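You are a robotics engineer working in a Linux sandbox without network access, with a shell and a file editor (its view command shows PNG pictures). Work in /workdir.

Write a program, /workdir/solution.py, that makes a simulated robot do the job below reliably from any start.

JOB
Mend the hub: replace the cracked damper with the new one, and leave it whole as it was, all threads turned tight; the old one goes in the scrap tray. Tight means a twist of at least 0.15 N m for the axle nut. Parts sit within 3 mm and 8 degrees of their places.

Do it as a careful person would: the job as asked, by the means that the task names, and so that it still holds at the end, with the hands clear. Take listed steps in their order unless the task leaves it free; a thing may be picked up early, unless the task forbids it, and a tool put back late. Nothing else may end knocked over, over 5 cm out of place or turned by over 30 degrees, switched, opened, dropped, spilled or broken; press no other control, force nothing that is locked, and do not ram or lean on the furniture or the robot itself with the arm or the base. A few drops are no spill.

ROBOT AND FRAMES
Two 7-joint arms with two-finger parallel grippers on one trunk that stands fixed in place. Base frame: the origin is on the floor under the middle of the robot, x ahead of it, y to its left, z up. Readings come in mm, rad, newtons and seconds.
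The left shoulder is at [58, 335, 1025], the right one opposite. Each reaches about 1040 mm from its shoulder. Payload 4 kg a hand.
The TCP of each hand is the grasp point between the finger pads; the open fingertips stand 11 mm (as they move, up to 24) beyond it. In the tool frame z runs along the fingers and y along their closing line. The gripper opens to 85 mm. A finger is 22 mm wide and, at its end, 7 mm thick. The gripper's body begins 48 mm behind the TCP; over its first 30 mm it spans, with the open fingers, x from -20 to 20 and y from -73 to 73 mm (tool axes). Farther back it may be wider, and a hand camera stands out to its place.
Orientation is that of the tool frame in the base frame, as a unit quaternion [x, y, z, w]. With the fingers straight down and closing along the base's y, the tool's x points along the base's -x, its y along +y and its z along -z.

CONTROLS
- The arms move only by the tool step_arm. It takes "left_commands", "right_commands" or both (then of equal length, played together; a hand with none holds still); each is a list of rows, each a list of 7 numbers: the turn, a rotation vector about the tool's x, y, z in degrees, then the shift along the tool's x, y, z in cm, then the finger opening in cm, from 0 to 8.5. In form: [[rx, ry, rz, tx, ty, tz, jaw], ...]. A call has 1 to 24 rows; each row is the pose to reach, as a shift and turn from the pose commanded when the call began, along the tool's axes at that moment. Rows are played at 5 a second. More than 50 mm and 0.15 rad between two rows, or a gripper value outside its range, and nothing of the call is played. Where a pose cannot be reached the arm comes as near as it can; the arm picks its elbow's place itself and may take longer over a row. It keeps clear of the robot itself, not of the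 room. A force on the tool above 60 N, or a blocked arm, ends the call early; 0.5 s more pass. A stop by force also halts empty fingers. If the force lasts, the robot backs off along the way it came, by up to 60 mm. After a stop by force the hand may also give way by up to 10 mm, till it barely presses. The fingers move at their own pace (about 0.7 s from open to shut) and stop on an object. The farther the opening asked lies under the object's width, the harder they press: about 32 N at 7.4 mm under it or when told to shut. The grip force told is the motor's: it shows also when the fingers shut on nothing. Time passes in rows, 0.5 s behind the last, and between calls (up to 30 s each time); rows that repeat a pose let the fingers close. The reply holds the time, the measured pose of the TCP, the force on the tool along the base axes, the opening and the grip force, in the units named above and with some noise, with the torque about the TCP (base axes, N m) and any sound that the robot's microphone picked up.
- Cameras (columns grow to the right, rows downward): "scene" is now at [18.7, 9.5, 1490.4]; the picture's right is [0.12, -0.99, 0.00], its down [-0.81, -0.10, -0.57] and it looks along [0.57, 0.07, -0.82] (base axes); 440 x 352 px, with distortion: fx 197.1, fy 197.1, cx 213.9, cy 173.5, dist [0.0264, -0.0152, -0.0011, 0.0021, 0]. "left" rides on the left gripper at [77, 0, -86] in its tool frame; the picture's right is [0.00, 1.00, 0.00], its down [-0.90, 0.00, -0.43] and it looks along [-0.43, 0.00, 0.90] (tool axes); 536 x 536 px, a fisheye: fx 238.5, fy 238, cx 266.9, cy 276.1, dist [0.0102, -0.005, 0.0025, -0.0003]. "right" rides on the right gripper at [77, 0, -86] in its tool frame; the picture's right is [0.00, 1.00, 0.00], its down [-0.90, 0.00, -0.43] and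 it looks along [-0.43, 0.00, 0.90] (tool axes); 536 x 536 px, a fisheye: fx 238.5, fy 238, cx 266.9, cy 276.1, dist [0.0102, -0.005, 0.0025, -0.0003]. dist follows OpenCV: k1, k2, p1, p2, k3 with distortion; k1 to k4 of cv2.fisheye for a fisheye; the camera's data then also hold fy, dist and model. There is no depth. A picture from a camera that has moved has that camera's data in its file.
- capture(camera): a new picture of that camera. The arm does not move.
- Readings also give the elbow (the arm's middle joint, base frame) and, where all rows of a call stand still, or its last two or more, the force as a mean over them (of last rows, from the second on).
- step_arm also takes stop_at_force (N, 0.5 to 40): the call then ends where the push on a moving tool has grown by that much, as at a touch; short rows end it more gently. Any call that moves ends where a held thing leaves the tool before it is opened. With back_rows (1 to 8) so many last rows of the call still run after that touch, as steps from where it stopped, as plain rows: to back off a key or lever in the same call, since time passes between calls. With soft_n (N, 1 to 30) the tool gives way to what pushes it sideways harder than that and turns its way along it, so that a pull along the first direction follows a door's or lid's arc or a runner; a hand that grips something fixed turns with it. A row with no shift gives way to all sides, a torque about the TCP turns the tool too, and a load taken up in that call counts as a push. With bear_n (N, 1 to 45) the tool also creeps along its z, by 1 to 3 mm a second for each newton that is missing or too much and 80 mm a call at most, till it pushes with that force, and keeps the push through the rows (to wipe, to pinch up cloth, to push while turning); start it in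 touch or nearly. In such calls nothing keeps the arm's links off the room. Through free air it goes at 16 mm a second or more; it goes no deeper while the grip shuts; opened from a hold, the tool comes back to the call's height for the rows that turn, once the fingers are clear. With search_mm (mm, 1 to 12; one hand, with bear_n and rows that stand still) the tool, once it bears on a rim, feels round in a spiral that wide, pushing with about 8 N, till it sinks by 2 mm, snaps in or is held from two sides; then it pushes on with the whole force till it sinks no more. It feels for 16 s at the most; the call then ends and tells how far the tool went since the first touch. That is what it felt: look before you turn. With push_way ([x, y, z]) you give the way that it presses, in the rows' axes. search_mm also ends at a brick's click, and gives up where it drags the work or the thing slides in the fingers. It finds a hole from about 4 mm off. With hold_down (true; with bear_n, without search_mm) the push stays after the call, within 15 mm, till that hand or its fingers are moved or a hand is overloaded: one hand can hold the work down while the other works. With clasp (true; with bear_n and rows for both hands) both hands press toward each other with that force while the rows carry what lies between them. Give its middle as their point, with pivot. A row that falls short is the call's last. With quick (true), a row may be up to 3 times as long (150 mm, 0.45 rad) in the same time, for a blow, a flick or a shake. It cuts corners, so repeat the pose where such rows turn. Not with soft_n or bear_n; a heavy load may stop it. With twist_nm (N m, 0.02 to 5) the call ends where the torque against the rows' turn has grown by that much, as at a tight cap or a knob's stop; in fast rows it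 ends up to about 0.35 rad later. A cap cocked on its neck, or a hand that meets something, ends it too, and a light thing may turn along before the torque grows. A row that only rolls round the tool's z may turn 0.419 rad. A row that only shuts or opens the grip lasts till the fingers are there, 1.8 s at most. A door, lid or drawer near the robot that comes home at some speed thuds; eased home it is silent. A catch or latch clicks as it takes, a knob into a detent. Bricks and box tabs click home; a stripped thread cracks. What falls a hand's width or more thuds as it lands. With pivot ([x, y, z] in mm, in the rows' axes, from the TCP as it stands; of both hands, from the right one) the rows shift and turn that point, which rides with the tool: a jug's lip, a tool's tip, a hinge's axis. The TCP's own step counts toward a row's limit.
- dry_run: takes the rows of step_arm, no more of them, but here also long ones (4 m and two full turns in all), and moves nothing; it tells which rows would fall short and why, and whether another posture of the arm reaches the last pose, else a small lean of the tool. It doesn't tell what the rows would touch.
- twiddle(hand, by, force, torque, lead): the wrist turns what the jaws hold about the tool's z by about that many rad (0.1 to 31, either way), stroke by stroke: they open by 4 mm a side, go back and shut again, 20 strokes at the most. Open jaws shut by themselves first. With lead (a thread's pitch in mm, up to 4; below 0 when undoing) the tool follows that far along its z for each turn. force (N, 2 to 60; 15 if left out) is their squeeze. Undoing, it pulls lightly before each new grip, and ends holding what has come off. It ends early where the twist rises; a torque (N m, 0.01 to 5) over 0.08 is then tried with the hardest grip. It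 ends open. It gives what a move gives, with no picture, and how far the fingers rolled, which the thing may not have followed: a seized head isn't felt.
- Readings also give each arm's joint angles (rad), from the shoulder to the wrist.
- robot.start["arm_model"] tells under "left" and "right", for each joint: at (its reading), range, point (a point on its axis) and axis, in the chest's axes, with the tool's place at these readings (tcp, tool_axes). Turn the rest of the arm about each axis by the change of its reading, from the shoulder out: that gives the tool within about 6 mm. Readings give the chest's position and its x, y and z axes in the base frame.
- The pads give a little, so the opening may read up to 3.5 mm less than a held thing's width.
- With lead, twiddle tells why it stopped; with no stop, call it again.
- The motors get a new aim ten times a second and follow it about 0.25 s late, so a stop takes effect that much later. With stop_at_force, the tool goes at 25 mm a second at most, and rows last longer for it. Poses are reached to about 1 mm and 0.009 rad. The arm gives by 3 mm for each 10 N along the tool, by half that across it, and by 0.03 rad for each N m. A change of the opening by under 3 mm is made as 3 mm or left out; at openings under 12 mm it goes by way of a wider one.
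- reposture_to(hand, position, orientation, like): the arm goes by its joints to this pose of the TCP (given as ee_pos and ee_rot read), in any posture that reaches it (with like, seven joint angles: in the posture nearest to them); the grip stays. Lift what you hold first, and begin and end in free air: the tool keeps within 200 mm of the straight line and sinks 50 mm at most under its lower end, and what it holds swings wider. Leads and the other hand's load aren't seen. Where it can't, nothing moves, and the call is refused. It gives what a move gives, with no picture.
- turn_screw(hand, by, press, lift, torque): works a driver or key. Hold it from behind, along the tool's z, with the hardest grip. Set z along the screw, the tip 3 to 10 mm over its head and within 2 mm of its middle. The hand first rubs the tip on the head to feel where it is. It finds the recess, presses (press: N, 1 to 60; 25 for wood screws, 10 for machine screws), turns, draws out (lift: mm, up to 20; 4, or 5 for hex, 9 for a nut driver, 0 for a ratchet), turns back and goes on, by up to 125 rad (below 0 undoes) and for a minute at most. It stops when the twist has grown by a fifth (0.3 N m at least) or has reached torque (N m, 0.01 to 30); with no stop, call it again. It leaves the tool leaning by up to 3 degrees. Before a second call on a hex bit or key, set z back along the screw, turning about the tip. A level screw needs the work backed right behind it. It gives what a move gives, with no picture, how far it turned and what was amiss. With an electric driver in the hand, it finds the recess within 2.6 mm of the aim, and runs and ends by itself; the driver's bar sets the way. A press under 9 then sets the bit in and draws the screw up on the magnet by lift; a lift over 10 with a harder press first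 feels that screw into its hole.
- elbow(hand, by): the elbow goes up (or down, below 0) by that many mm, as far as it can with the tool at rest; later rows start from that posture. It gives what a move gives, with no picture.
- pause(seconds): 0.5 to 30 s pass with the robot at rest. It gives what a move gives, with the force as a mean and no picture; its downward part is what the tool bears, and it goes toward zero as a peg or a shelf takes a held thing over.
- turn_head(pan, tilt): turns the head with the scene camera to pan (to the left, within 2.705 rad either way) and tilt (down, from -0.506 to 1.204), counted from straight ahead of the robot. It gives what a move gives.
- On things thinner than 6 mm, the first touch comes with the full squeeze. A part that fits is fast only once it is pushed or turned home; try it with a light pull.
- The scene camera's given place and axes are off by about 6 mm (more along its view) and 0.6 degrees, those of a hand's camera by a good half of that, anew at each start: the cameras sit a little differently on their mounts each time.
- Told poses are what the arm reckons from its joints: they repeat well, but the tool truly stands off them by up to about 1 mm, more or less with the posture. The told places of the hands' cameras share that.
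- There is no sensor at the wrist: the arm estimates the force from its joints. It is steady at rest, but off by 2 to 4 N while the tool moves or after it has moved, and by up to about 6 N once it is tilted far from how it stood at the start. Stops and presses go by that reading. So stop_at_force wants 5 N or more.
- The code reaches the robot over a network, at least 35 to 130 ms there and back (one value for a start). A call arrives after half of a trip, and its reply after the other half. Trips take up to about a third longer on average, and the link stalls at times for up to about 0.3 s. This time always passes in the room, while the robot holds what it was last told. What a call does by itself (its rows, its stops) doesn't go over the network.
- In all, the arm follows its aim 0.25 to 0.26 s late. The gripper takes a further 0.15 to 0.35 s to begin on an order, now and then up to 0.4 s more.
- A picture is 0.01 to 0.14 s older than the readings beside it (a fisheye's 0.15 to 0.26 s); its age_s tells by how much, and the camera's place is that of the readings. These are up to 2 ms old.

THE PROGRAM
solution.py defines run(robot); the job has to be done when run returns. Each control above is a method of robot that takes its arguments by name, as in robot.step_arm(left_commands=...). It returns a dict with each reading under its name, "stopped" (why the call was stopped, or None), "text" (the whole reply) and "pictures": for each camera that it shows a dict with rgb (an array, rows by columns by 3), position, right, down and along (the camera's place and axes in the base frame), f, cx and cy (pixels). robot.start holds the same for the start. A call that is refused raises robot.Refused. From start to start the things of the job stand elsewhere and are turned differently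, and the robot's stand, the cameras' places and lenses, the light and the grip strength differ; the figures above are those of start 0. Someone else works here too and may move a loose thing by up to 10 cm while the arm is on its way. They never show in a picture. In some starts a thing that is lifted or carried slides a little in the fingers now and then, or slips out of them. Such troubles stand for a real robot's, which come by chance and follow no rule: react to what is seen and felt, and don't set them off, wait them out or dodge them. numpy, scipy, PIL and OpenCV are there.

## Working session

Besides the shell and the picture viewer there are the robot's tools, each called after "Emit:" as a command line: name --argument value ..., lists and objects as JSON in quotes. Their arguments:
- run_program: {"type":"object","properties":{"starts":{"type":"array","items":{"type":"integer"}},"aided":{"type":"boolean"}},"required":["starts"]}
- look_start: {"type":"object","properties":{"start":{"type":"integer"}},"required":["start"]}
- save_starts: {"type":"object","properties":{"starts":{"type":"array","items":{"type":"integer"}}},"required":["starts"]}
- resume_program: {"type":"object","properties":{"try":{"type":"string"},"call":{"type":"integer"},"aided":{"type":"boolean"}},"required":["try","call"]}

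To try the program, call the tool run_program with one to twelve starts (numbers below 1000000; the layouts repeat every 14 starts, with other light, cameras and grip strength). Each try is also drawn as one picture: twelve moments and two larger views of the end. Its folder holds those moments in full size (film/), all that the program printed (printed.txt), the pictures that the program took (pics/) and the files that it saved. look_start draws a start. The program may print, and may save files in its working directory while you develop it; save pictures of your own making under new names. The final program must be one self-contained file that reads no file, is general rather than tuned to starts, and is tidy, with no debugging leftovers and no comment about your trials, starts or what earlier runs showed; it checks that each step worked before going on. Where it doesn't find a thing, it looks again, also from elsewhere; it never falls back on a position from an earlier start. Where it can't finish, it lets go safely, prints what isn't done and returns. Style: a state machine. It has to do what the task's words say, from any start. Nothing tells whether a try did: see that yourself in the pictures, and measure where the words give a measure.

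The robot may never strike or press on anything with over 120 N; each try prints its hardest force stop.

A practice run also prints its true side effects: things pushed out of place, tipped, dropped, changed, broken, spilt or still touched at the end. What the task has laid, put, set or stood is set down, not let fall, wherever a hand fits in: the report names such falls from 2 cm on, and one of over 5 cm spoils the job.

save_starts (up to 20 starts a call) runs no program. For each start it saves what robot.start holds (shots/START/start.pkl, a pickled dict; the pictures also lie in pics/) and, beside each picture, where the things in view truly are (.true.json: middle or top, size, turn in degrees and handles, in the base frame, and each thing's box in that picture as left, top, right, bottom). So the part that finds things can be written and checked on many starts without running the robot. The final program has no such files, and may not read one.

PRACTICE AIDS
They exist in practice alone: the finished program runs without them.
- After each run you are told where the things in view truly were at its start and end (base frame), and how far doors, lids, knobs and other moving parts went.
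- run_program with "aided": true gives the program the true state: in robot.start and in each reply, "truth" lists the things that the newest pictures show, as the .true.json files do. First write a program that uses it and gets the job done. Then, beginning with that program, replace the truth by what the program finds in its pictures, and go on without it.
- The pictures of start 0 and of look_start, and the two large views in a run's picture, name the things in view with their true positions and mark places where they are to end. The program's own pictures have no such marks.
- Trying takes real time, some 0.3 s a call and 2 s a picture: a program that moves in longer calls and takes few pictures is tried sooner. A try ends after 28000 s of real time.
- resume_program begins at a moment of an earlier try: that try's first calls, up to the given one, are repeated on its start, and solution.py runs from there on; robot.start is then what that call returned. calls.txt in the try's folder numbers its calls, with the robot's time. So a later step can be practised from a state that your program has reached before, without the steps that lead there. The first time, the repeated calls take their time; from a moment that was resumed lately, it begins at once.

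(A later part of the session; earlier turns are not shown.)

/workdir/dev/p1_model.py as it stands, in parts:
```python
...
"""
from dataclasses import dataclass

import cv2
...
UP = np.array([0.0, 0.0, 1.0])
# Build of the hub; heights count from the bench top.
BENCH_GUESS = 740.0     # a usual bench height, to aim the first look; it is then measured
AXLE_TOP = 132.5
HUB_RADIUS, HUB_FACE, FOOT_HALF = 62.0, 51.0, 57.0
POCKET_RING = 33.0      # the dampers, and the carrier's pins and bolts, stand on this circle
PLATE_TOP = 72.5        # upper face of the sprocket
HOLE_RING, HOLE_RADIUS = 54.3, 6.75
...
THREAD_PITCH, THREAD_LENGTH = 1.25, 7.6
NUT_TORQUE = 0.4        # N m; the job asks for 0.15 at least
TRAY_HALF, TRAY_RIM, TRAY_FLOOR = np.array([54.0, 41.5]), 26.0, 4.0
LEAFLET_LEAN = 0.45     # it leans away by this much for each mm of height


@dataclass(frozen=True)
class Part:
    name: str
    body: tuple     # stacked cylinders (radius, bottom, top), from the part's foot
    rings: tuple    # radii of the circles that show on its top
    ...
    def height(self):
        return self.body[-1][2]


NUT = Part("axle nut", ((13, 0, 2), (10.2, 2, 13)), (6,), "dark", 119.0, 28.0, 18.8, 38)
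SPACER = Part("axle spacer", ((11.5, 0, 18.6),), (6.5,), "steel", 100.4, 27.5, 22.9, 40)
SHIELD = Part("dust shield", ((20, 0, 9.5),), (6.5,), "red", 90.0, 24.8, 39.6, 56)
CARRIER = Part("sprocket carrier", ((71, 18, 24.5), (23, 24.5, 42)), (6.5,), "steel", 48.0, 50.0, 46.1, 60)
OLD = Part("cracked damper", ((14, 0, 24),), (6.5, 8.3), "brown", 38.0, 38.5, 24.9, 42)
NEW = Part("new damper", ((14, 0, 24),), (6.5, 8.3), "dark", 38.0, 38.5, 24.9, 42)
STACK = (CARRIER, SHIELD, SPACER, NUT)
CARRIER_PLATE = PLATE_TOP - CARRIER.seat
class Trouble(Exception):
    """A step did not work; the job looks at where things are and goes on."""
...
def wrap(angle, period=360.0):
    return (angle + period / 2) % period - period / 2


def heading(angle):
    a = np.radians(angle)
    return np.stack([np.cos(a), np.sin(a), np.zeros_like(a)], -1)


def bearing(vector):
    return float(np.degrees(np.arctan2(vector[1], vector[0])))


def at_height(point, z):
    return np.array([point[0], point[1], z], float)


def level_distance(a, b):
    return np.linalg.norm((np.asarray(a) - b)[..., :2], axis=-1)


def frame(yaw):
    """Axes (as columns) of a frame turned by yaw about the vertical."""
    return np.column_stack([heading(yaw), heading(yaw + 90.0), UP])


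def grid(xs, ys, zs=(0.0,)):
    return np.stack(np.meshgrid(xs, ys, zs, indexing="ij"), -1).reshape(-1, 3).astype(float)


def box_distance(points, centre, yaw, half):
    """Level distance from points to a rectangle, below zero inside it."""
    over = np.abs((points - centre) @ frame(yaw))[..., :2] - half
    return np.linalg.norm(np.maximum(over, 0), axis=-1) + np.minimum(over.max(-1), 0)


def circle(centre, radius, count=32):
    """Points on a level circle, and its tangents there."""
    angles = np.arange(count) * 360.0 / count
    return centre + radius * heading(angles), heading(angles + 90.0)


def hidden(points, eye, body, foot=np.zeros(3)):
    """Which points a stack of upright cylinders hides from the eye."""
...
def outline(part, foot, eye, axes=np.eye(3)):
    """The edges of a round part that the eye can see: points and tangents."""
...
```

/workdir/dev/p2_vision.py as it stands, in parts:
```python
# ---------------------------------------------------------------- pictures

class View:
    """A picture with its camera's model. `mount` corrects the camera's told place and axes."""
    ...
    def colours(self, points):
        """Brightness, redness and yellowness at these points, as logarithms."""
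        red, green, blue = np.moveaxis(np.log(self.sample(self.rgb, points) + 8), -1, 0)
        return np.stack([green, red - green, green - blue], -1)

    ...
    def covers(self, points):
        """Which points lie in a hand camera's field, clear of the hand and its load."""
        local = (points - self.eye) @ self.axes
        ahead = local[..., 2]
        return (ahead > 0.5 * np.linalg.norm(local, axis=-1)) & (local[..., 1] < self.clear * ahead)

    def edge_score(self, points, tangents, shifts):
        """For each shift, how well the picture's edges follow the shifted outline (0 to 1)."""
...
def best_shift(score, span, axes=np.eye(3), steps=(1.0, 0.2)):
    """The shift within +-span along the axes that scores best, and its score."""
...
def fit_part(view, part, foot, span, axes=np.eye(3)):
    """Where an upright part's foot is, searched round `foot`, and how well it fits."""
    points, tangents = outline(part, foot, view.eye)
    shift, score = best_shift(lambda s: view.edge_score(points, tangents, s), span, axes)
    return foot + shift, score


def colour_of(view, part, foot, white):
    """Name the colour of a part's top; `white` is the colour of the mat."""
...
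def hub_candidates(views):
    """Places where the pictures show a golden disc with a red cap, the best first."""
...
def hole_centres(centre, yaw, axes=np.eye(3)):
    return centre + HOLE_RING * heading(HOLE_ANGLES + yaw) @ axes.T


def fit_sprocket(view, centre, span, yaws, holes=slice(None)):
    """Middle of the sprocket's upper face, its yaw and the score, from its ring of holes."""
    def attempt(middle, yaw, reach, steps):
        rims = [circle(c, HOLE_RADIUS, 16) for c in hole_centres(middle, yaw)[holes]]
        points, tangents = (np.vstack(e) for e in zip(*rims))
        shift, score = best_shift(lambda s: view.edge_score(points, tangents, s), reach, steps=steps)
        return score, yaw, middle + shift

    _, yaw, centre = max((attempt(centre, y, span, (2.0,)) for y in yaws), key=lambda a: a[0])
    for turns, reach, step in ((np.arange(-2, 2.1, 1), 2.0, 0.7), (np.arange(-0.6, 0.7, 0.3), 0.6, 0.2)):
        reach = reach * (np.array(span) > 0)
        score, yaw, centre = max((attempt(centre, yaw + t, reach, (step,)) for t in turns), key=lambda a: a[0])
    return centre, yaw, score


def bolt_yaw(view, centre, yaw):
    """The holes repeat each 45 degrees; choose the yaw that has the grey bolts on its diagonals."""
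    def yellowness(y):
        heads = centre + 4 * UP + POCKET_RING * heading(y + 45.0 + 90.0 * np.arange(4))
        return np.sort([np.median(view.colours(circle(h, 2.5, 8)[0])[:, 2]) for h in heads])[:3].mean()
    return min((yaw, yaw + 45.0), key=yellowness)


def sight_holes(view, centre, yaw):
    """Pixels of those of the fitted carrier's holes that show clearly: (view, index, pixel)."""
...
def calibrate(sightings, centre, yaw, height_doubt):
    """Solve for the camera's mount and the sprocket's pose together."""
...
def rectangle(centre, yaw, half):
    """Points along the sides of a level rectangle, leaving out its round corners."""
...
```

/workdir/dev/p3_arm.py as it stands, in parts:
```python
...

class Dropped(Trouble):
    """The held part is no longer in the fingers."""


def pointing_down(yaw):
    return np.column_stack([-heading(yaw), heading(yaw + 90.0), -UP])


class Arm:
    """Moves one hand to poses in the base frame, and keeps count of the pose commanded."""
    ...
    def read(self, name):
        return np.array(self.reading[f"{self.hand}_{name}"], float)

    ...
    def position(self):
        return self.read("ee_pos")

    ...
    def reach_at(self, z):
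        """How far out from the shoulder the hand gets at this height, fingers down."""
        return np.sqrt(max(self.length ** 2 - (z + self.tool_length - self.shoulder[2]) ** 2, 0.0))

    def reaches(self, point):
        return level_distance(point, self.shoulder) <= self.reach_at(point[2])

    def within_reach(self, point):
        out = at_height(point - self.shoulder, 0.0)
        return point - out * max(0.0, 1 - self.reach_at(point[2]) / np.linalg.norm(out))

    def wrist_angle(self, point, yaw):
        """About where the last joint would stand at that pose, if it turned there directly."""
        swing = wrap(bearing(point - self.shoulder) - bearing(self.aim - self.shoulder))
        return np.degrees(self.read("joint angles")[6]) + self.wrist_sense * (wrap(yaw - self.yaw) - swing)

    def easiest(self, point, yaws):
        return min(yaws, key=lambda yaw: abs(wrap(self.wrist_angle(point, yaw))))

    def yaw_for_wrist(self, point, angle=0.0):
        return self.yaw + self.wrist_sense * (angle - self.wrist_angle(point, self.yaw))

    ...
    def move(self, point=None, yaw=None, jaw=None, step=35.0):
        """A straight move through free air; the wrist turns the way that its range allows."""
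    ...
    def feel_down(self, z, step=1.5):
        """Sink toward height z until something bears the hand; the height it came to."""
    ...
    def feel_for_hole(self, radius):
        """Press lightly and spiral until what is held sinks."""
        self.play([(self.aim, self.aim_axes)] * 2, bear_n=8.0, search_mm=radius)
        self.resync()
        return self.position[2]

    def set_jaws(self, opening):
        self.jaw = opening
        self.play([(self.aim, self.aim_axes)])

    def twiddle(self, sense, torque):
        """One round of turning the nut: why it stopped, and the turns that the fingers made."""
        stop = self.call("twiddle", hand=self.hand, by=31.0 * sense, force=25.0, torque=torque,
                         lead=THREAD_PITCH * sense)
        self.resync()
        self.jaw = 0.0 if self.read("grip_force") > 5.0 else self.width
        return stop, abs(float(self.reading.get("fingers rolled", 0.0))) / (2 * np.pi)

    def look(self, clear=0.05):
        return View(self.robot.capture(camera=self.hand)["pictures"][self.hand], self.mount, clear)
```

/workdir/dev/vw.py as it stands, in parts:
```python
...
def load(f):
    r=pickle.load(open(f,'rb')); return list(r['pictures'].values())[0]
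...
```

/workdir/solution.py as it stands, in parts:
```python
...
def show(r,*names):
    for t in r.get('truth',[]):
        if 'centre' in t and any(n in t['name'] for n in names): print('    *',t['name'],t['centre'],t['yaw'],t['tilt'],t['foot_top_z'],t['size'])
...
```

```bash
cd /workdir; python3 - <<'E'
s=open('dev/p3_arm.py').read()
s=s.replace('''class Dropped(Trouble):
    """The held part is no longer in the fingers."""


''','')
open('dev/p3_arm.py','w').write(s)
E
cat > dev/p4_bench.py <<'E'
# ---------------------------------------------------------------- the bench

class Bench:
    """What is known of the bench: the hub's place, the mat, the tray and the loose parts."""

    def __init__(self, origin, yaw):
        self.origin = origin    # on the axle's line, at the height of the bench top
        self.yaw = yaw          # along the hub's foot; toward the leaflet once the mat is measured
        self.low, self.high = np.full(2, -100.0), np.full(2, 100.0)
        self.tray = None        # (middle, yaw of its long side)
        self.spots = {}         # the foot of each part that stands on the bench

    def above(self, height):
        return self.origin + height * UP

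    def local(self, points):
        return (points - self.origin) @ frame(self.yaw)

    def mat_points(self, step, margin=0.0):
        """A raster over the mat; the margin widens it on all sides but the leaflet's."""
        xs = np.arange(self.low[0] - margin, self.high[0], step)
        ys = np.arange(self.low[1] - margin, self.high[1] + margin, step)
        return (self.origin + grid(xs, ys) @ frame(self.yaw).T).reshape(len(xs), len(ys), 3)

    def shows(self, view, points):
        hub = ((HUB_RADIUS + 10, 0, PLATE_TOP + 2), (25, PLATE_TOP, AXLE_TOP))
        return view.covers(points) & ~hidden(points, view.eye, hub, self.origin)

    def mat_colour(self, view):
        points = self.mat_points(8.0)
        seen = self.shows(view, points) & (self.clearance(points) > 5)
        return np.median(view.colours(points)[seen if seen.any() else ...].reshape(-1, 3), 0)

    def measure_mat(self, views):
        """Find the mat's four edges, and the side where the printed leaflet stands."""
        distances, across = np.arange(76.0, 330.0, 2.0), np.arange(-72.0, 73.0, 4.0)
        edges, busy = [], []
        for side in range(4):
            strip = self.origin + grid(distances, across) @ frame(self.yaw + 90.0 * side).T
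            strip = strip.reshape(len(distances), len(across), 3)
            rises, sharpness = [], []
            for view in views:
                light, red, yellow = np.moveaxis(view.colours(strip), -1, 0)
                blocked = (yellow > 0.6) | ~self.shows(view, strip)
                blocked = cv2.dilate(blocked.astype(np.uint8), np.ones((9, 5), np.uint8)) > 0
                rises.append(np.ma.array(np.roll(light + red, -2, 0) - np.roll(light + red, 2, 0), mask=blocked))
                sharpness.append(np.ma.array(view.sharpness(strip), mask=blocked))
            rises = np.ma.hstack(rises)
            rise = np.where(rises.count(1) >= 15, np.ma.median(rises, 1).filled(0), 0)[2:-2]
            if rise.max() < 0.13:
                raise Trouble("an edge of the mat does not show")
            first = int(np.argmax(rise >= 0.13))
            index = first + int(rise[first:first + 4].argmax()) + 2
            edges.append(distances[index])
            beyond = np.ma.hstack(sharpness)[index + 15:index + 55].compressed()
            busy.append(np.minimum(beyond, 8.0).mean() if beyond.size else 0.0)
        back = int(np.argmax(busy))
        edges = np.roll(edges, -back)
        self.yaw += 90.0 * back
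        self.high, self.low = edges[:2], -edges[2:]

    def find_tray(self, views):
        """Place the tray by its yellow, then by its rim; False where it does not show."""
        step = 3.0
        plane = self.mat_points(step, margin=130.0) + TRAY_RIM / 2 * UP
        votes = sum((view.colours(plane)[..., 2] > 0.62) & self.shows(view, plane) for view in views)
        mask = cv2.morphologyEx((votes > 0).astype(np.uint8), cv2.MORPH_OPEN, np.ones((3, 3), np.uint8))
        blobs = cv2.findContours(mask, cv2.RETR_EXTERNAL, cv2.CHAIN_APPROX_SIMPLE)[0]
        if not blobs:
            return False
        blob = cv2.convexHull(max(blobs, key=cv2.contourArea))
        if cv2.contourArea(blob) * step ** 2 < 2 * TRAY_HALF.prod():
            return False
        corners = plane[blob[:, 0, 1], blob[:, 0, 0], :2].astype(np.float32)
        middle, _, slant = cv2.minAreaRect(corners)
        middle = at_height(middle, self.origin[2] + TRAY_RIM)

        def attempt(yaw):
            points, tangents = rectangle(middle, yaw, TRAY_HALF)
            sights = [(view, self.shows(view, points)) for view in views]
            total = max(sum(seen.sum() for _, seen in sights), len(points))
            shift, score = best_shift(
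                lambda s: sum((v.edge_score(points[seen], tangents[seen], s) * seen.sum() / total
                               for v, seen in sights if seen.any()), np.zeros(len(s))), (16, 16, 0), steps=(1.5,))
            return score, yaw, middle + shift

        score, yaw, middle = max((attempt(slant + quarter + turn) for quarter in (0, 90)
                                  for turn in np.arange(-15, 16, 3)), key=lambda a: a[0])
        if score > 0.3:
            self.tray = (at_height(middle, self.origin[2]), yaw)
        return score > 0.3

    def search(self, part, views, near=None):
        """Look for an upright part all over the bench, or only near a spot: its foot, or None."""
        tiles = self.mat_points(40.0, margin=100.0).reshape(-1, 3) if near is None else [near]
        steps = np.arange(-20.0, 21.0, 2.0) if near is None else np.arange(-6.0, 7.0, 1.5)
        shifts = grid(steps, steps)
        found = []
        for tile in tiles:
            feet = tile + shifts
            free = self.clearance(feet, skip=part) > min(part.radius, 40.0) - 6.0
            sights = [(view, self.shows(view, feet + part.height * UP) & free) for view in views]
            sights = [(view, seen) for view, seen in sights if seen.any()]
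            if sights:
                scores = sum(view.edge_score(*outline(part, tile, view.eye), shifts) * seen for view, seen in sights)
                scores = scores / (sum(seen for _, seen in sights) + 0.15)
                i = scores.argmax()
                found.append((scores[i], feet[i], [view for view, seen in sights if seen[i]]))
        for score, foot, witnesses in sorted(found, key=lambda f: -f[0])[:8]:
            if score > FAINT_FIT and any(colour_of(v, part, foot, self.mat_colour(v)) == part.colour for v in witnesses):
                return foot
        return None

    def obstacles(self, points, skip=None):
        """For each thing on the bench: its level distance from the points, and its height."""
        yield level_distance(points, self.origin) - 24.0, AXLE_TOP
        yield level_distance(points, self.origin) - HUB_RADIUS, PLATE_TOP
        yield box_distance(points, self.origin, self.yaw, FOOT_HALF), 12.0
        if self.tray and skip != "tray":
            yield box_distance(points, *self.tray, TRAY_HALF + 1), TRAY_RIM
        for part, foot in self.spots.items():
            if part != skip:
                for radius, _, top in part.body:
                    yield level_distance(points, foot) - radius, top

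    def clearance(self, points, skip=None):
        return np.min([distance for distance, _ in self.obstacles(points, skip)], 0)

    def leaflet_distance(self, points):
        local = self.local(points)
        return self.high[0] - 5.0 + LEAFLET_LEAN * local[..., 2] - local[..., 0]

    def hand_clearance(self, tcp, yaw, opening, skip):
        """The least gap between the open hand at this pose and anything on the bench."""
        half = opening / 2
        shape = np.vstack([grid((-11, 0, 11), (-half - 9, -half, half, half + 9), (22,)),
                           grid((-11, 11), (-half - 14, half + 14), (-2,)),
                           grid((-14, 14), (-half - 32, half + 32), (-22,)),
                           grid((-20, 20), (-73, -35, 0, 35, 73), (-42,)),
                           grid((55, 78, 100), (-25, 0, 25), (-62,)),
                           grid((-50, 95), (-45, 45), (-150,))])
        points = tcp + shape @ pointing_down(yaw).T
        heights = points[:, 2] - self.origin[2]
        gaps = [np.where(heights < top + 6, distance, np.inf) for distance, top in self.obstacles(points, skip)]
        return float(np.min(gaps + [self.leaflet_distance(points)]))

    def free_spot(self, part, arm, keep_clear=()):
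        """The roomiest place on the mat for a part, and the gap round it there."""
        points = self.mat_points(5.0).reshape(-1, 3)
        local = self.local(points)[:, :2]
        room = part.radius if part is CARRIER else part.opening / 2 + 10
        footing = 42.0 if part is CARRIER else part.radius + 8.0
        gap = np.minimum(self.clearance(points, skip=part), self.leaflet_distance(points + 15 * UP)) - room
        for middle, radius in keep_clear:
            gap = np.minimum(gap, level_distance(points, middle) - radius - part.radius)
        inset = np.minimum(local - self.low, self.high - local).min(1) - footing
        spare = arm.reach_at(self.origin[2] + AXLE_TOP + part.hang + 10) - level_distance(points, arm.shoulder)
        merit = np.minimum(gap, 25.0) + 0.15 * np.minimum(inset, 40.0) + 0.1 * np.minimum(spare, 50.0)
        merit = np.where((inset >= 0) & (spare >= 0), merit - 0.01 * level_distance(points, self.origin), -np.inf)
        best = merit.argmax()
        return points[best], gap[best] if np.isfinite(merit[best]) else -np.inf


E
cat > dev/p5_job.py <<'E'
# ---------------------------------------------------------------- the job

class Job:
    """The state machine. Each state is a method that returns the next one, or None at the end."""

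    def __init__(self, robot):
        self.robot = robot
        self.arms = [Arm(robot, hand) for hand in ("left", "right")]
        self.arm = self.arms[0]
        self.bench = None
        self.pictures = list(robot.start["pictures"].values())
        self.place = {part: "hub" for part in STACK + (OLD,)} | {NEW: "lost"}
        self.part = None            # the part that the present state works on
        self.pocket = None          # (middle, direction from the axle) of the cracked damper's pocket
        self.hub_yaw = None         # the hand's yaw for work on the axle
        self.carrier_yaw = None     # the carrier's yaw as it was found
        self.grip_yaw = {}          # the hand's yaw when it set each part down
        self.shunned = []           # spots where a part could not be set down
        self.nut_loose = self.nut_tight = self.finished = False
        self.troubles = self.head_turns = 0

    def run(self):
        state = self.find_hub
        for _ in range(MAX_STATES):
            try:
                state = state()
            except Trouble as trouble:
                print(f"{state.__name__}: {trouble}")
                self.troubles += 1
                state = self.recover if self.troubles <= MAX_TROUBLES else None
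            if state is None:
                break
        self.leave()

    # -- helpers

    @property
    def held(self):
        return next((part for part, place in self.place.items() if place == "hand"), None)

    def travel_height(self):
        hang = self.held.hang if self.held else FINGER_REACH + 8.0
        return self.bench.origin[2] + AXLE_TOP + hang + 10.0

    def rise(self):
        """Straight up, as far as the arm's reach allows, to where the hand clears the axle."""
        arm, z = self.arm, self.travel_height()
        if arm.aim[2] < z - 1.0:
            arm.move(arm.within_reach(at_height(arm.aim, z)), step=12.0 if self.held else 30.0)

    def travel(self, point, yaw, jaw=None):
        """Up, across above everything on the bench, and down to the point."""
        arm = self.arm
        if not arm.reaches(point):
            raise Trouble("that place is out of reach")
        self.rise()
        over = arm.within_reach(at_height(point, max(point[2], self.travel_height())))
        arm.move(over, yaw, jaw, step=25.0 if self.held else 35.0)
        if np.linalg.norm(over - point) > 0.5:
            arm.move(point, step=20.0)

    def look_round(self):
        """Three pictures from above the axle, with the wrist turned between them."""
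        arm, views = self.arm, []
        point = arm.within_reach(at_height(self.bench.origin, self.travel_height()))
        side = 1.0 if arm.wrist_angle(point, arm.yaw) > 0 else -1.0
        for wrist in (110.0 * side, 0.0, -110.0 * side):
            self.travel(point, arm.yaw_for_wrist(point, wrist), None if self.held else 85.0)
            views.append(arm.look(clear=-0.47 if self.held is CARRIER else 0.05))
        return views

    def roomiest_yaw(self, tcp, yaws, opening, skip):
        """Of these yaws, the one that leaves the hand most room and suits the wrist."""
        def merit(yaw):
            strain = abs(wrap(self.arm.wrist_angle(tcp, yaw)))
            gap = self.bench.hand_clearance(tcp, yaw, opening, skip)
            return min(gap, 15.0) - 0.02 * strain - max(0.0, strain - 135.0)
        return max(yaws, key=merit)

    def seat_of(self, part):
        middle = self.pocket[0] if part in (OLD, NEW) else self.bench.origin
        return at_height(middle, self.bench.origin[2] + part.seat)

    def seat_yaw(self, part):
        """On a damper the jaws close along the ring, which keeps the hand off the axle."""
        if part in (OLD, NEW):
            inward = self.pocket[1] + 180.0
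            easy = abs(wrap(self.arm.wrist_angle(self.pocket[0], inward))) < 125.0
            return inward if easy else self.pocket[1]
        return self.hub_yaw

    def grasp(self, part, foot):
        """From above the part: sink round it, shut the jaws and lift it."""
        arm = self.arm
        tcp = foot + part.hang * UP
        arm.move(at_height(tcp, min(arm.aim[2], foot[2] + part.height + FINGER_REACH + 5.0)), step=20.0)
        if arm.feel_down(tcp[2], step=2.5) > tcp[2] + 2.5:
            raise Trouble(f"the fingers came down on something at the {part.name}")
        arm.set_jaws(0.0)
        if abs(arm.width - part.width) > 3.5:
            arm.set_jaws(part.opening)
            raise Trouble(f"the jaws did not shut on the {part.name}")
        self.lift(part)

    def lift(self, part):
        self.place[part] = "hand"
        self.bench.spots.pop(part, None)
        self.arm.move(self.arm.aim + 20.0 * UP, step=5.0)
        self.rise()
        if abs(self.arm.width - part.width) > 3.5:
            raise Trouble(f"the {part.name} did not come along")

    def see_held(self, view):
        """The held part's offset from under the TCP, and for the carrier its yaw."""
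        arm, part = self.arm, self.held
        foot = arm.position - part.hang * UP
        if part is CARRIER:
            yaws = arm.yaw + np.arange(-21.0, 22.0, 3.0)
            plate, yaw, score = fit_sprocket(view, foot + CARRIER_PLATE * UP, (8, 8, 6), yaws, facing=arm.yaw + 180.0)
            seen = plate - CARRIER_PLATE * UP
        else:
            yaw = arm.yaw
            seen, score = fit_part(view, part, foot, (10, 1, 0), frame(arm.yaw))
        print(f"  held {part.name}: {np.round((seen - foot) @ frame(arm.yaw), 1)} yaw {wrap(yaw - arm.yaw):.1f} score {score:.2f}")
        if score < FAINT_FIT:
            raise Trouble(f"the {part.name} does not show in the fingers")
        return seen - foot, yaw

    def see_standing(self, part, foot, span):
        """Look closely at a part that should stand near `foot`: where it is and its yaw, or None."""
        view, yaw = self.arm.look(), None
        if part is CARRIER:
            plate, yaw, score = fit_sprocket(view, foot + CARRIER_PLATE * UP, span, np.arange(0.0, 45.0, 3.0))
            foot, yaw = plate - CARRIER_PLATE * UP, bolt_yaw(view, plate, yaw)
        else:
            foot, score = fit_part(view, part, foot, span)
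        colour = colour_of(view, part, foot, self.bench.mat_colour(view))
        print(f"  see {part.name}: {np.round(foot, 1)} yaw {yaw} score {score:.2f} {colour}")
        return (foot, yaw) if score > CLEAR_FIT and colour == part.colour else None

    def let_go(self, part, place):
        """Open the jaws and come up to where the camera shows the part."""
        self.arm.set_jaws(part.opening)
        self.place[part] = place
        z = self.arm.position[2] + LOOK_HEIGHT
        self.arm.move(self.arm.within_reach(at_height(self.arm.aim, z)), step=15.0)

    def stand_aside(self, arm):
        side = np.sign(arm.shoulder[1])
        point = at_height(arm.shoulder + 300.0 * heading(10.0 * side), arm.shoulder[2] + 125.0)
        arm.move(point, arm.yaw_for_wrist(point, np.clip(arm.wrist_angle(arm.aim, arm.yaw), -130.0, 130.0)))

    # -- states: finding things

    def find_hub(self):
        for guess in hub_candidates([View(picture) for picture in self.pictures]):
            arm, other = sorted(self.arms, key=lambda a: level_distance(guess, a.shoulder))
            self.arm = arm
            self.stand_aside(other)
            stand = guess - 80.0 * heading(bearing(guess - arm.shoulder))
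            stand = arm.within_reach(at_height(stand, BENCH_GUESS + 330.0))
            arm.move(stand, arm.yaw_for_wrist(stand), jaw=85.0)
            self.overview = arm.look()
            for middle in hub_candidates([self.overview]):
                plate, yaw, score = fit_sprocket(self.overview, middle, (12, 12, 12), np.arange(0.0, 45.0, 3.0))
                print(f"  hub {np.round(plate, 1)} {yaw:.1f} score {score:.2f}")
                if score > FAINT_FIT:
                    self.bench = Bench(plate - PLATE_TOP * UP, yaw)
                    return self.measure_hub
        return self.look_elsewhere

    def look_elsewhere(self):
        pans = (0.0, 0.8, -0.8)
        if self.head_turns == len(pans):
            return None
        for arm in self.arms:
            self.stand_aside(arm)
        self.robot.turn_head(pan=pans[self.head_turns], tilt=0.9)
        self.head_turns += 1
        self.pictures = [self.robot.capture(camera=name)["pictures"][name] for name in ("scene", "left", "right")]
        return self.find_hub

    def measure_hub(self):
        """Fix the hub's place and the camera's mount from all round, and the height by touch."""
        arm, bench = self.arm, self.bench
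        views = self.look_round() + [self.overview]
        sightings = []
        for view in views:
            plate, yaw, _ = fit_sprocket(view, bench.above(PLATE_TOP), (14, 14, 8), [bench.yaw])
            sightings += sight_holes(view, plate, yaw)
        if len(sightings) < 16:
            raise Trouble("the sprocket's holes do not show well")
        _, plate, yaw, _ = calibrate(sightings, bench.above(PLATE_TOP), bench.yaw, 20.0)
        self.hub_yaw = arm.easiest(plate, bolt_yaw(views[1], plate, yaw) + 90.0 * np.arange(4))
        self.carrier_yaw = self.hub_yaw

        top = plate[2] - PLATE_TOP + AXLE_TOP + FINGER_REACH
        arm.move(at_height(plate, top + 14.0), self.hub_yaw, jaw=0.0)
        touched = arm.feel_down(top - 14.0)
        arm.move(at_height(plate, touched + 18.0))
        if touched < top - 11.0:
            raise Trouble("the axle was not felt")
        arm.mount, plate, _, misfit = calibrate(sightings, plate + (touched - top) * UP, yaw, 0.05)
        print(f"  plate {np.round(plate, 1)} yaw {self.hub_yaw:.1f} mount {np.round(arm.mount, 4)} misfit {misfit:.2f} touch {touched - top:.1f} n {len(sightings)}")
        if misfit > 1.0:
            raise Trouble("the views of the hub disagree")
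        self.bench = Bench(plate - PLATE_TOP * UP, self.hub_yaw)
        self.bench.measure_mat(views)
        print(f"  mat {self.bench.low} {self.bench.high} {wrap(self.bench.yaw):.1f}")
        self.measured = True
        self.take_stock(views)
        return self.choose

    def take_stock(self, views):
        """Bring the places of the tray and of the loose parts up to date."""
        bench = self.bench
        bench.find_tray(views)
        for part, foot in list(bench.spots.items()):
            if bench.search(part, views, near=foot) is None and any(bench.shows(v, foot) for v in views):
                del bench.spots[part]
                self.place[part] = "lost"
        for part in (CARRIER, SHIELD, OLD, NEW, NUT, SPACER):
            if self.place[part] == "lost":
                foot = bench.search(part, views)
                if foot is not None:
                    bench.spots[part], self.place[part] = foot, "bench"
        print("  stock", bench.tray, {p.name: np.round(f).tolist() for p, f in bench.spots.items()})

    def survey(self):
        self.take_stock(self.look_round())
        missing = [part.name for part, place in self.place.items() if place == "lost"]
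        if missing or self.bench.tray is None:
            raise Trouble(f"not found: {', '.join(missing) or 'scrap tray'}")
        return self.choose

    def find_cracked(self):
        """With the carrier off: which of the four dampers is the brown, cracked one."""
        arm, bench = self.arm, self.bench
        self.travel(at_height(bench.origin, self.travel_height()), self.hub_yaw, jaw=85.0)
        view = arm.look()
        dampers = []
        for direction in self.carrier_yaw + 45.0 + 90.0 * np.arange(4):
            nominal = bench.above(OLD.seat) + POCKET_RING * heading(direction)
            top = replace(OLD, body=((OLD.radius, HUB_FACE - OLD.seat, OLD.height),))
            foot, score = fit_part(view, top, nominal, (3, 3, 0))
            red = np.median(view.colours(circle(foot + OLD.height * UP, 11.0)[0])[:, 1])
            dampers.append((red, wrap(bearing(foot - bench.origin) - direction), direction))
            print(f"  damper {np.round(foot - nominal, 1)} score {score:.2f} red {red:.2f} {colour_of(view, OLD, foot, bench.mat_colour(view))}")
        dampers.sort()
        if dampers[-1][0] - dampers[-2][0] < 0.08:
            self.hub_yaw = arm.easiest(bench.origin, (self.hub_yaw - 90.0, self.hub_yaw + 90.0))
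            raise Trouble("no damper stands out as the cracked one")
        turn = float(np.median([d[1] for d in dampers]))
        self.carrier_yaw += turn
        direction = dampers[-1][2] + turn
        self.pocket = (bench.origin + POCKET_RING * heading(direction), direction)
        return self.choose

    # -- states: handling

    def choose(self):
        """The next step, from where the parts are."""
        place, held = self.place, self.held
        if "lost" in place.values() or self.bench.tray is None:
            return self.survey
        if place[NEW] == "hub" and place[OLD] == "tray":
            self.part = next((part for part in STACK if place[part] != "hub"), None)
        else:
            self.part = next((part for part in STACK[::-1] if place[part] == "hub"), None)
            self.part = self.part or (NEW if place[OLD] == "tray" else OLD)
        if held and held is not self.part:
            self.part = held
            return self.park
        if held:
            return self.scrap if held is OLD else self.fit
        if self.part is None:
            return self.check if self.nut_tight else self.tighten
        if place[self.part] == "bench":
            return self.fetch
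        if self.part is OLD and self.pocket is None:
            return self.find_cracked
        return self.undo_nut if self.part is NUT else self.take_off

    def undo_nut(self):
        arm = self.arm
        tcp = self.seat_of(NUT) + (NUT.hang - 1.0) * UP
        self.travel(tcp + 20.0 * UP, self.hub_yaw, NUT.opening)
        if arm.feel_down(tcp[2], step=2.5) > tcp[2] + 2.5:
            raise Trouble("the fingers came down on something at the nut")
        turns = 0.0
        for attempt in range(6):
            stop, made = arm.twiddle(-1, 0.6 + 0.3 * attempt)
            turns += made
            print(f"  undo {turns:.2f} {stop} {np.round(arm.position, 1)}")
            if "come off" in stop:
                self.lift(NUT)
                return self.choose
            arm.move(at_height(tcp, tcp[2] + min(turns * THREAD_PITCH, THREAD_LENGTH)))
        raise Trouble("the nut does not come off")

    def take_off(self):
        part = self.part
        if part is CARRIER:
            self.take_stock(self.look_round())
        foot = self.seat_of(part)
        self.travel(at_height(foot, self.travel_height()), self.seat_yaw(part), part.opening)
        self.grasp(part, foot)
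        return self.choose

    def park(self):
        """Set the held part down on a free spot of the mat."""
        arm, bench, part = self.arm, self.bench, self.part
        keep_clear = list(self.shunned)
        if part is not CARRIER and self.place[CARRIER] == "hub" and self.place[NEW] != "hub":
            keep_clear.append((bench.free_spot(CARRIER, arm, self.shunned)[0], CARRIER.radius))
        spot, gap = bench.free_spot(part, arm, keep_clear)
        print(f"  park {part.name} at {np.round(spot)} local {np.round(bench.local(spot))} gap {gap:.0f}")
        if gap < 0.0:
            self.shunned = []
            raise Trouble(f"there is no room for the {part.name}")
        tcp = spot + part.hang * UP
        yaw = self.hub_yaw
        if part is not CARRIER:
            yaw = self.roomiest_yaw(tcp, yaw + np.arange(0.0, 360.0, 15.0), part.opening, part)
        self.travel(at_height(spot, self.travel_height()), yaw)
        view = arm.look()
        offset, _ = self.see_held(view)
        if part is not CARRIER:
            ground = spot + grid(*[np.arange(-1.0, 1.01, 0.1) * (part.radius + 4.0)] * 2)
            print(f"  bare {np.percentile(view.sharpness(ground), 98):.1f}")
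            if np.percentile(view.sharpness(ground), 98) > 9.0:
                self.shunned.append((spot, 10.0))
                return self.survey
        arm.move(tcp + 35.0 * UP, step=20.0)
        arm.feel_down(tcp[2] + 9.0, step=4.0)
        rest = arm.feel_down(tcp[2] - 5.0) - tcp[2]
        print(f"  rest {rest:.1f}")
        if rest > 9.0:
            self.shunned.append((spot, 10.0))
            self.rise()
            return self.survey
        self.grip_yaw[part] = arm.yaw
        self.let_go(part, "lost")
        seen = self.see_standing(part, at_height(spot + offset, spot[2]), (8, 8, 0))
        if seen is None:
            raise Trouble(f"the {part.name} does not stand where it was set down")
        bench.spots[part], self.place[part] = seen[0], "bench"
        return self.choose

    def fetch(self):
        """Look closely at a part on the bench and pick it up."""
        arm, bench, part = self.arm, self.bench, self.part
        foot = bench.spots[part]
        period = {CARRIER: 90.0, NUT: 60.0}.get(part, 15.0)
        yaws = self.grip_yaw.get(part, self.hub_yaw) + np.arange(0.0, 360.0, period)
        yaw = self.roomiest_yaw(foot + part.hang * UP, yaws[:1] if part is CARRIER else yaws, part.opening, part)
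        self.travel(foot + (part.hang + LOOK_HEIGHT) * UP, yaw, part.opening)
        seen = self.see_standing(part, foot, (12, 12, 0))
        if seen is None:
            del bench.spots[part]
            self.place[part] = "lost"
            return self.choose
        bench.spots[part] = seen[0]
        if level_distance(seen[0], foot) > 6.0:
            return self.fetch
        if part is CARRIER:
            arm.move(yaw=arm.yaw + wrap(seen[1] - arm.yaw, 90.0))
        self.grasp(part, seen[0])
        return self.choose

    def scrap(self):
        """Stand the cracked damper in the middle of the tray."""
        arm, bench = self.arm, self.bench
        middle, along = bench.tray
        tcp = middle + (TRAY_FLOOR + OLD.hang) * UP
        yaw = self.roomiest_yaw(tcp, along + 90.0 * np.arange(4), OLD.opening, None)
        self.travel(tcp + (LOOK_HEIGHT + 20.0) * UP, yaw)
        view = arm.look()
        offset, _ = self.see_held(view)
        if not bench.find_tray([view]):
            bench.tray = None
            return self.choose
        print("  tray", bench.tray)
        if level_distance(bench.tray[0], middle) > 8.0 or abs(wrap(bench.tray[1] - along, 180.0)) > 20.0:
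            return self.scrap
        arm.move(tcp + 30.0 * UP, step=20.0)
        if arm.feel_down(tcp[2] - 5.0) > tcp[2] + 9.0:
            bench.tray = None
            raise Trouble("the cracked damper met something above the tray's floor")
        self.let_go(OLD, "tray")
        if self.see_standing(OLD, at_height(tcp + offset, tcp[2] - OLD.hang), (10, 10, 0)) is None:
            self.place[OLD] = "lost"
        return self.choose

    def fit(self):
        """Lower the held part onto the axle, or into the pocket, till it is home."""
        arm, bench, part = self.arm, self.bench, self.part
        seat = self.seat_of(part) + (THREAD_LENGTH if part is NUT else 0.0) * UP
        mouth = bench.origin[2] + {NEW: HUB_FACE, CARRIER: AXLE_TOP - 14.0}.get(part, AXLE_TOP)
        self.travel(at_height(seat, self.travel_height()), self.seat_yaw(part))
        offset, yaw = self.see_held(arm.look())
        turn = wrap(self.carrier_yaw - yaw, 90.0) if part is CARRIER else 0.0
        tcp = seat + part.hang * UP - frame(turn) @ offset
        entry = mouth + tcp[2] - seat[2]
        arm.move(at_height(tcp, min(arm.aim[2], entry + 16.0)), arm.yaw + turn, step=20.0)
        z = arm.feel_down(entry - 6.0)
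        print(f"  entry {z - entry:.1f}")
        if z > entry - 3.0:
            z = arm.feel_for_hole(5.0)
            print(f"  search {z - entry:.1f} {np.round(arm.position - tcp, 1)}")
        if z > tcp[2] + 22.0 and z < entry - 3.0:
            arm.feel_down(tcp[2] + 20.0, step=4.0)
        z = arm.feel_down(tcp[2] - 4.0)
        print(f"  home {z - tcp[2]:.1f} {arm.read('force')}")
        if z > tcp[2] + 3.0:
            raise Trouble(f"the {part.name} stopped {z - tcp[2]:.0f} mm short of its seat")
        if part is NUT:
            self.place[NUT] = "hub"
            return self.choose
        self.let_go(part, "hub")
        seen = self.see_standing(part, seat, (0, 0, 8))
        return self.choose

    def tighten(self):
        arm = self.arm
        tcp = self.seat_of(NUT) + (NUT.hang - 0.5) * UP
        turns = 0.0
        for _ in range(6):
            stop, made = arm.twiddle(1, NUT_TORQUE)
            turns += made
            print(f"  tighten {turns:.2f} {stop} {np.round(arm.position, 1)}")
            if "torque" in stop:
                self.nut_tight = True
                return self.choose
            arm.move(at_height(tcp, tcp[2] + max(THREAD_LENGTH - turns * THREAD_PITCH, 0.0)))
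        raise Trouble("the nut does not get tight")

    def check(self):
        self.let_go(NUT, "hub")
        self.see_standing(NUT, self.seat_of(NUT), (0, 0, 8))
        self.finished = True
        return None

    def recover(self):
        """After a trouble: get clear, and find out whether the hand still holds its part."""
        if not getattr(self, "measured", False):
            return self.find_hub
        arm, part = self.arm, self.held
        if part and abs(arm.width - part.width) > 3.5:
            self.place[part] = "lost"
        self.rise()
        return self.choose

    def leave(self):
        if self.bench:
            self.rise()
            self.stand_aside(self.arm)
        print("The hub is mended." if self.finished else f"Not done: { {p.name: w for p, w in self.place.items()} }")


def run(robot):
    Job(robot).run()
E
python3 - <<'E'
s=open('dev/p1_model.py').read()
s=s.replace("import dataclass\n","import dataclass, replace\n")
s=s.replace('''for each mm of height
''','''for each mm of height

FINGER_REACH = 24.0     # the shut fingertips stand this far beyond the TCP
LOOK_HEIGHT = 50.0      # a close look is taken from this far above the grip
FAINT_FIT, CLEAR_FIT = 0.2, 0.28    # least edge scores of a candidate and of a sure find
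MAX_STATES, MAX_TROUBLES = 150, 3
''')
open('dev/p1_model.py','w').write(s)
s=open('dev/p2_vision.py').read()
s=s.replace('''def fit_sprocket(view, centre, span, yaws, holes=slice(None)):
    """Middle of the sprocket's upper face, its yaw and the score, from its ring of holes."""
    def attempt(middle, yaw, reach, steps):
        rims = [circle(c, HOLE_RADIUS, 16) for c in hole_centres(middle, yaw)[holes]]
''','''def fit_sprocket(view, centre, span, yaws, facing=None):
    """Middle of the sprocket's upper face, its yaw and the score, from its ring of holes.

    With `facing`, only the half of the holes on that side counts."""
    def attempt(middle, yaw, reach, steps):
        holes = hole_centres(middle, yaw)
        if facing is not None:
            holes = holes[np.argsort((holes - middle) @ heading(facing))[4:]]
        rims = [circle(hole, HOLE_RADIUS, 16) for hole in holes]
''')
open('dev/p2_vision.py','w').write(s)
E
cat > dev/wrap.py <<'E'


# ======== test wrapper
import pickle as _pk, time as _tm
class _Guard:
    def __init__(s,r,calls=900,secs=1100): s._r=r; s._n=0; s._max=calls; s._t=_tm.time()+secs; s.start=r.start; s.Refused=r.Refused; s._last={}; s._log=open('log.txt','w')
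    def __getattr__(s,k):
        f=getattr(s._r,k)
        def g(**kw):
            s._n+=1
            if s._n>s._max or _tm.time()>s._t: raise SystemExit('watchdog')
            r=f(**kw)
            if k=='capture':
                _pk.dump(dict(r,state=s._last),open(f'c{s._n:03d}.pkl','wb'))
                print(s._n,'capture',[(t['name'],t['centre'],t['yaw'],t['tilt']) for t in r.get('truth',[]) if 'centre' in t and any(n in t['name'] for n in ('damper','axle','shield','carrier','tray'))],file=s._log,flush=True)
            else:
                s._last={a:b for a,b in r.items() if a!='pictures'}
                h=kw.get('hand') or ('left' if 'left_commands' in kw else 'right')
                ex=[t for t in r['text'].split('\n') if not t.startswith(('left_','right_','clock','chest','head','left joints allow','right joints allow'))]
                if h+'_ee_pos' in r: print(s._n,k,h,r['clock'],r[h+'_ee_pos'],'F',r[h+'_force'],'Tz',r[h+'_wrist_torque'][2],'w',r[h+'_gripper_width'],r[h+'_grip_force'],'j',r[h+'_joint angles'][2:4],r[h+'_joint angles'][6],'el',r[h+'_elbow'][2],ex,file=s._log,flush=True)
                odd=[t for t in ex if not any(w in t for w in ('as much as was asked','fingers rolled','strokes','come off its','torque asked'))]
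                if odd: print('  !!',s._n,odd)
            return r
        return g
_run=run
def run(robot):
    g=_Guard(robot); t=_tm.time()
    for n in ('find_hub','measure_hub','survey','find_cracked','undo_nut','take_off','park','fetch','scrap','fit','tighten','check','recover','stand_up','look_elsewhere','relay','settle','pick_fallen'):
        def mk(f,n=n):
            def w(self):
                print(f'[{g._n}] {n}',self.part.name if self.part else ''); print('==',n,file=g._log); return f(self)
            w.__name__=n; return w
        if hasattr(Job,n): setattr(Job,n,mk(getattr(Job,n)))
    _run(g); print('calls',g._n,'real',round(_tm.time()-t))
E
cat > dev/mk.sh <<'E'
cd /workdir; cat dev/p1_model.py dev/p2_vision.py dev/p3_arm.py dev/p4_bench.py dev/p5_job.py > dev/sol.py
if [ "$1" = final ]; then cp dev/sol.py solution.py; else cat dev/sol.py dev/wrap.py > solution.py; fi
python3 -c "import ast;ast.parse(open('solution.py').read())"
E
sh dev/mk.sh; cat > dev/t3.py <<'E'
import sys,time; sys.path.insert(0,'dev')
from sol import *; from col import tr,pickle
class R: Refused=Exception
for s in range(14):
    d=pickle.load(open(f'shots/{s}/start.pkl','rb')); th=tr(s); H=np.array(th['sprocket carrier']['centre'])
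    r=R(); r.start=d; arm=min((Arm(r,h) for h in('left','right')),key=lambda a:level_distance(H,a.shoulder))
    b=Bench(at_height(H,740),th['sprocket carrier']['yaw']+90); b.low=np.array([-212,-172]); b.high=np.array([100,198])
    vs=[View(d['pictures'][h],clear=.6) for h in('left','right')]
    ok=b.find_tray(vs); t=th.get('scrap tray'); e=(np.round(b.tray[0]-t['centre'])[:2],round(wrap(b.tray[1]-t['yaw'],180))) if ok and t else b.tray
    if t: b.tray=(at_height(t['centre'],740),t['yaw'])
    b.spots[NEW]=at_height(th['damper']['centre'],740); out=[]
    for p in STACK[::-1]:
        kc=[] if p is CARRIER else [(b.free_spot(CARRIER,arm)[0],71)]
        sp,g=b.free_spot(p,arm,kc); b.spots[p]=sp; out.append((*np.round(b.local(sp))[:2].astype(int).tolist(),round(g)))
    print(s,arm.hand,round(arm.reach_at(932.5)-level_distance(H,arm.shoulder)),ok,e,out)
E
python3 dev/t3.py
```

```text
0 right 46 True (array([-7.,  5.]), 1) [(-27, -112, 24), (-67, 153, 25), (-167, 158, 27), (-137, -112, 26)]
1 left 18 True (array([-7., -0.]), 0) [(-37, 118, 22), (-172, 168, 26), (48, 108, 12), (-132, -42, -1)]
2 left 45 True (array([ 6., -7.]), -1) [(-162, -97, 24), (-192, -27, 21), (-92, -82, 4), (8, 153, 20)]
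3 left 76 True (array([-1., -4.]), 1) [(-147, -82, 25), (-172, 158, 24), (-182, -142, 18), (-42, 153, 25)]
4 right 89 True (array([-3., -3.]), 0) [(-32, -112, 25), (43, 113, 25), (-182, 48, 26), (-142, -102, 25)]
5 right 83 True (array([ 676.62591553, -230.42385864,  740.        ]), np.float64(55.124977111816406)) [(-112, -32, 25), (38, 113, 26), (-182, -62, 25), (-147, 93, 26)]
6 right 28 True (array([-5., -1.]), 1) [(-117, 8, 26), (-152, 148, 25), (-182, 48, 25), (-142, -102, 25)]
7 right 9 True (array([-0., -3.]), 0) [(23, 133, 25), (-72, -112, 26), (-107, 48, 8), (-157, 153, 25)]
8 right 90 True (array([-3.,  2.]), 0) [(-27, 113, 25), (38, 133, 25), (-177, 163, 27), (-137, -117, 26)]
9 right 42 True (array([-5.,  2.]), 0) [(-87, -102, 25), (-17, -117, 26), (-182, 168, 22), (-42, 153, 25)]
10 right 43 True (array([-5., -6.]), 0) [(-47, -112, 26), (-117, 123, 27), (-177, 168, 25), (-157, 18, 25)]
11 left 231 True (array([-6., -0.]), 1) [(28, 113, 25), (38, -112, 25), (-182, 63, 25), (-132, -117, 24)]
12 left 109 True (array([-0.,  2.]), -1) [(-102, -87, 25), (-37, -112, 25), (-167, -127, 25), (8, 153, 20)]
13 right 102 True (array([3., 4.]), 1) [(28, 113, 25), (-117, -12, 26), (28, -122, 25), (-102, -127, 10)]
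```

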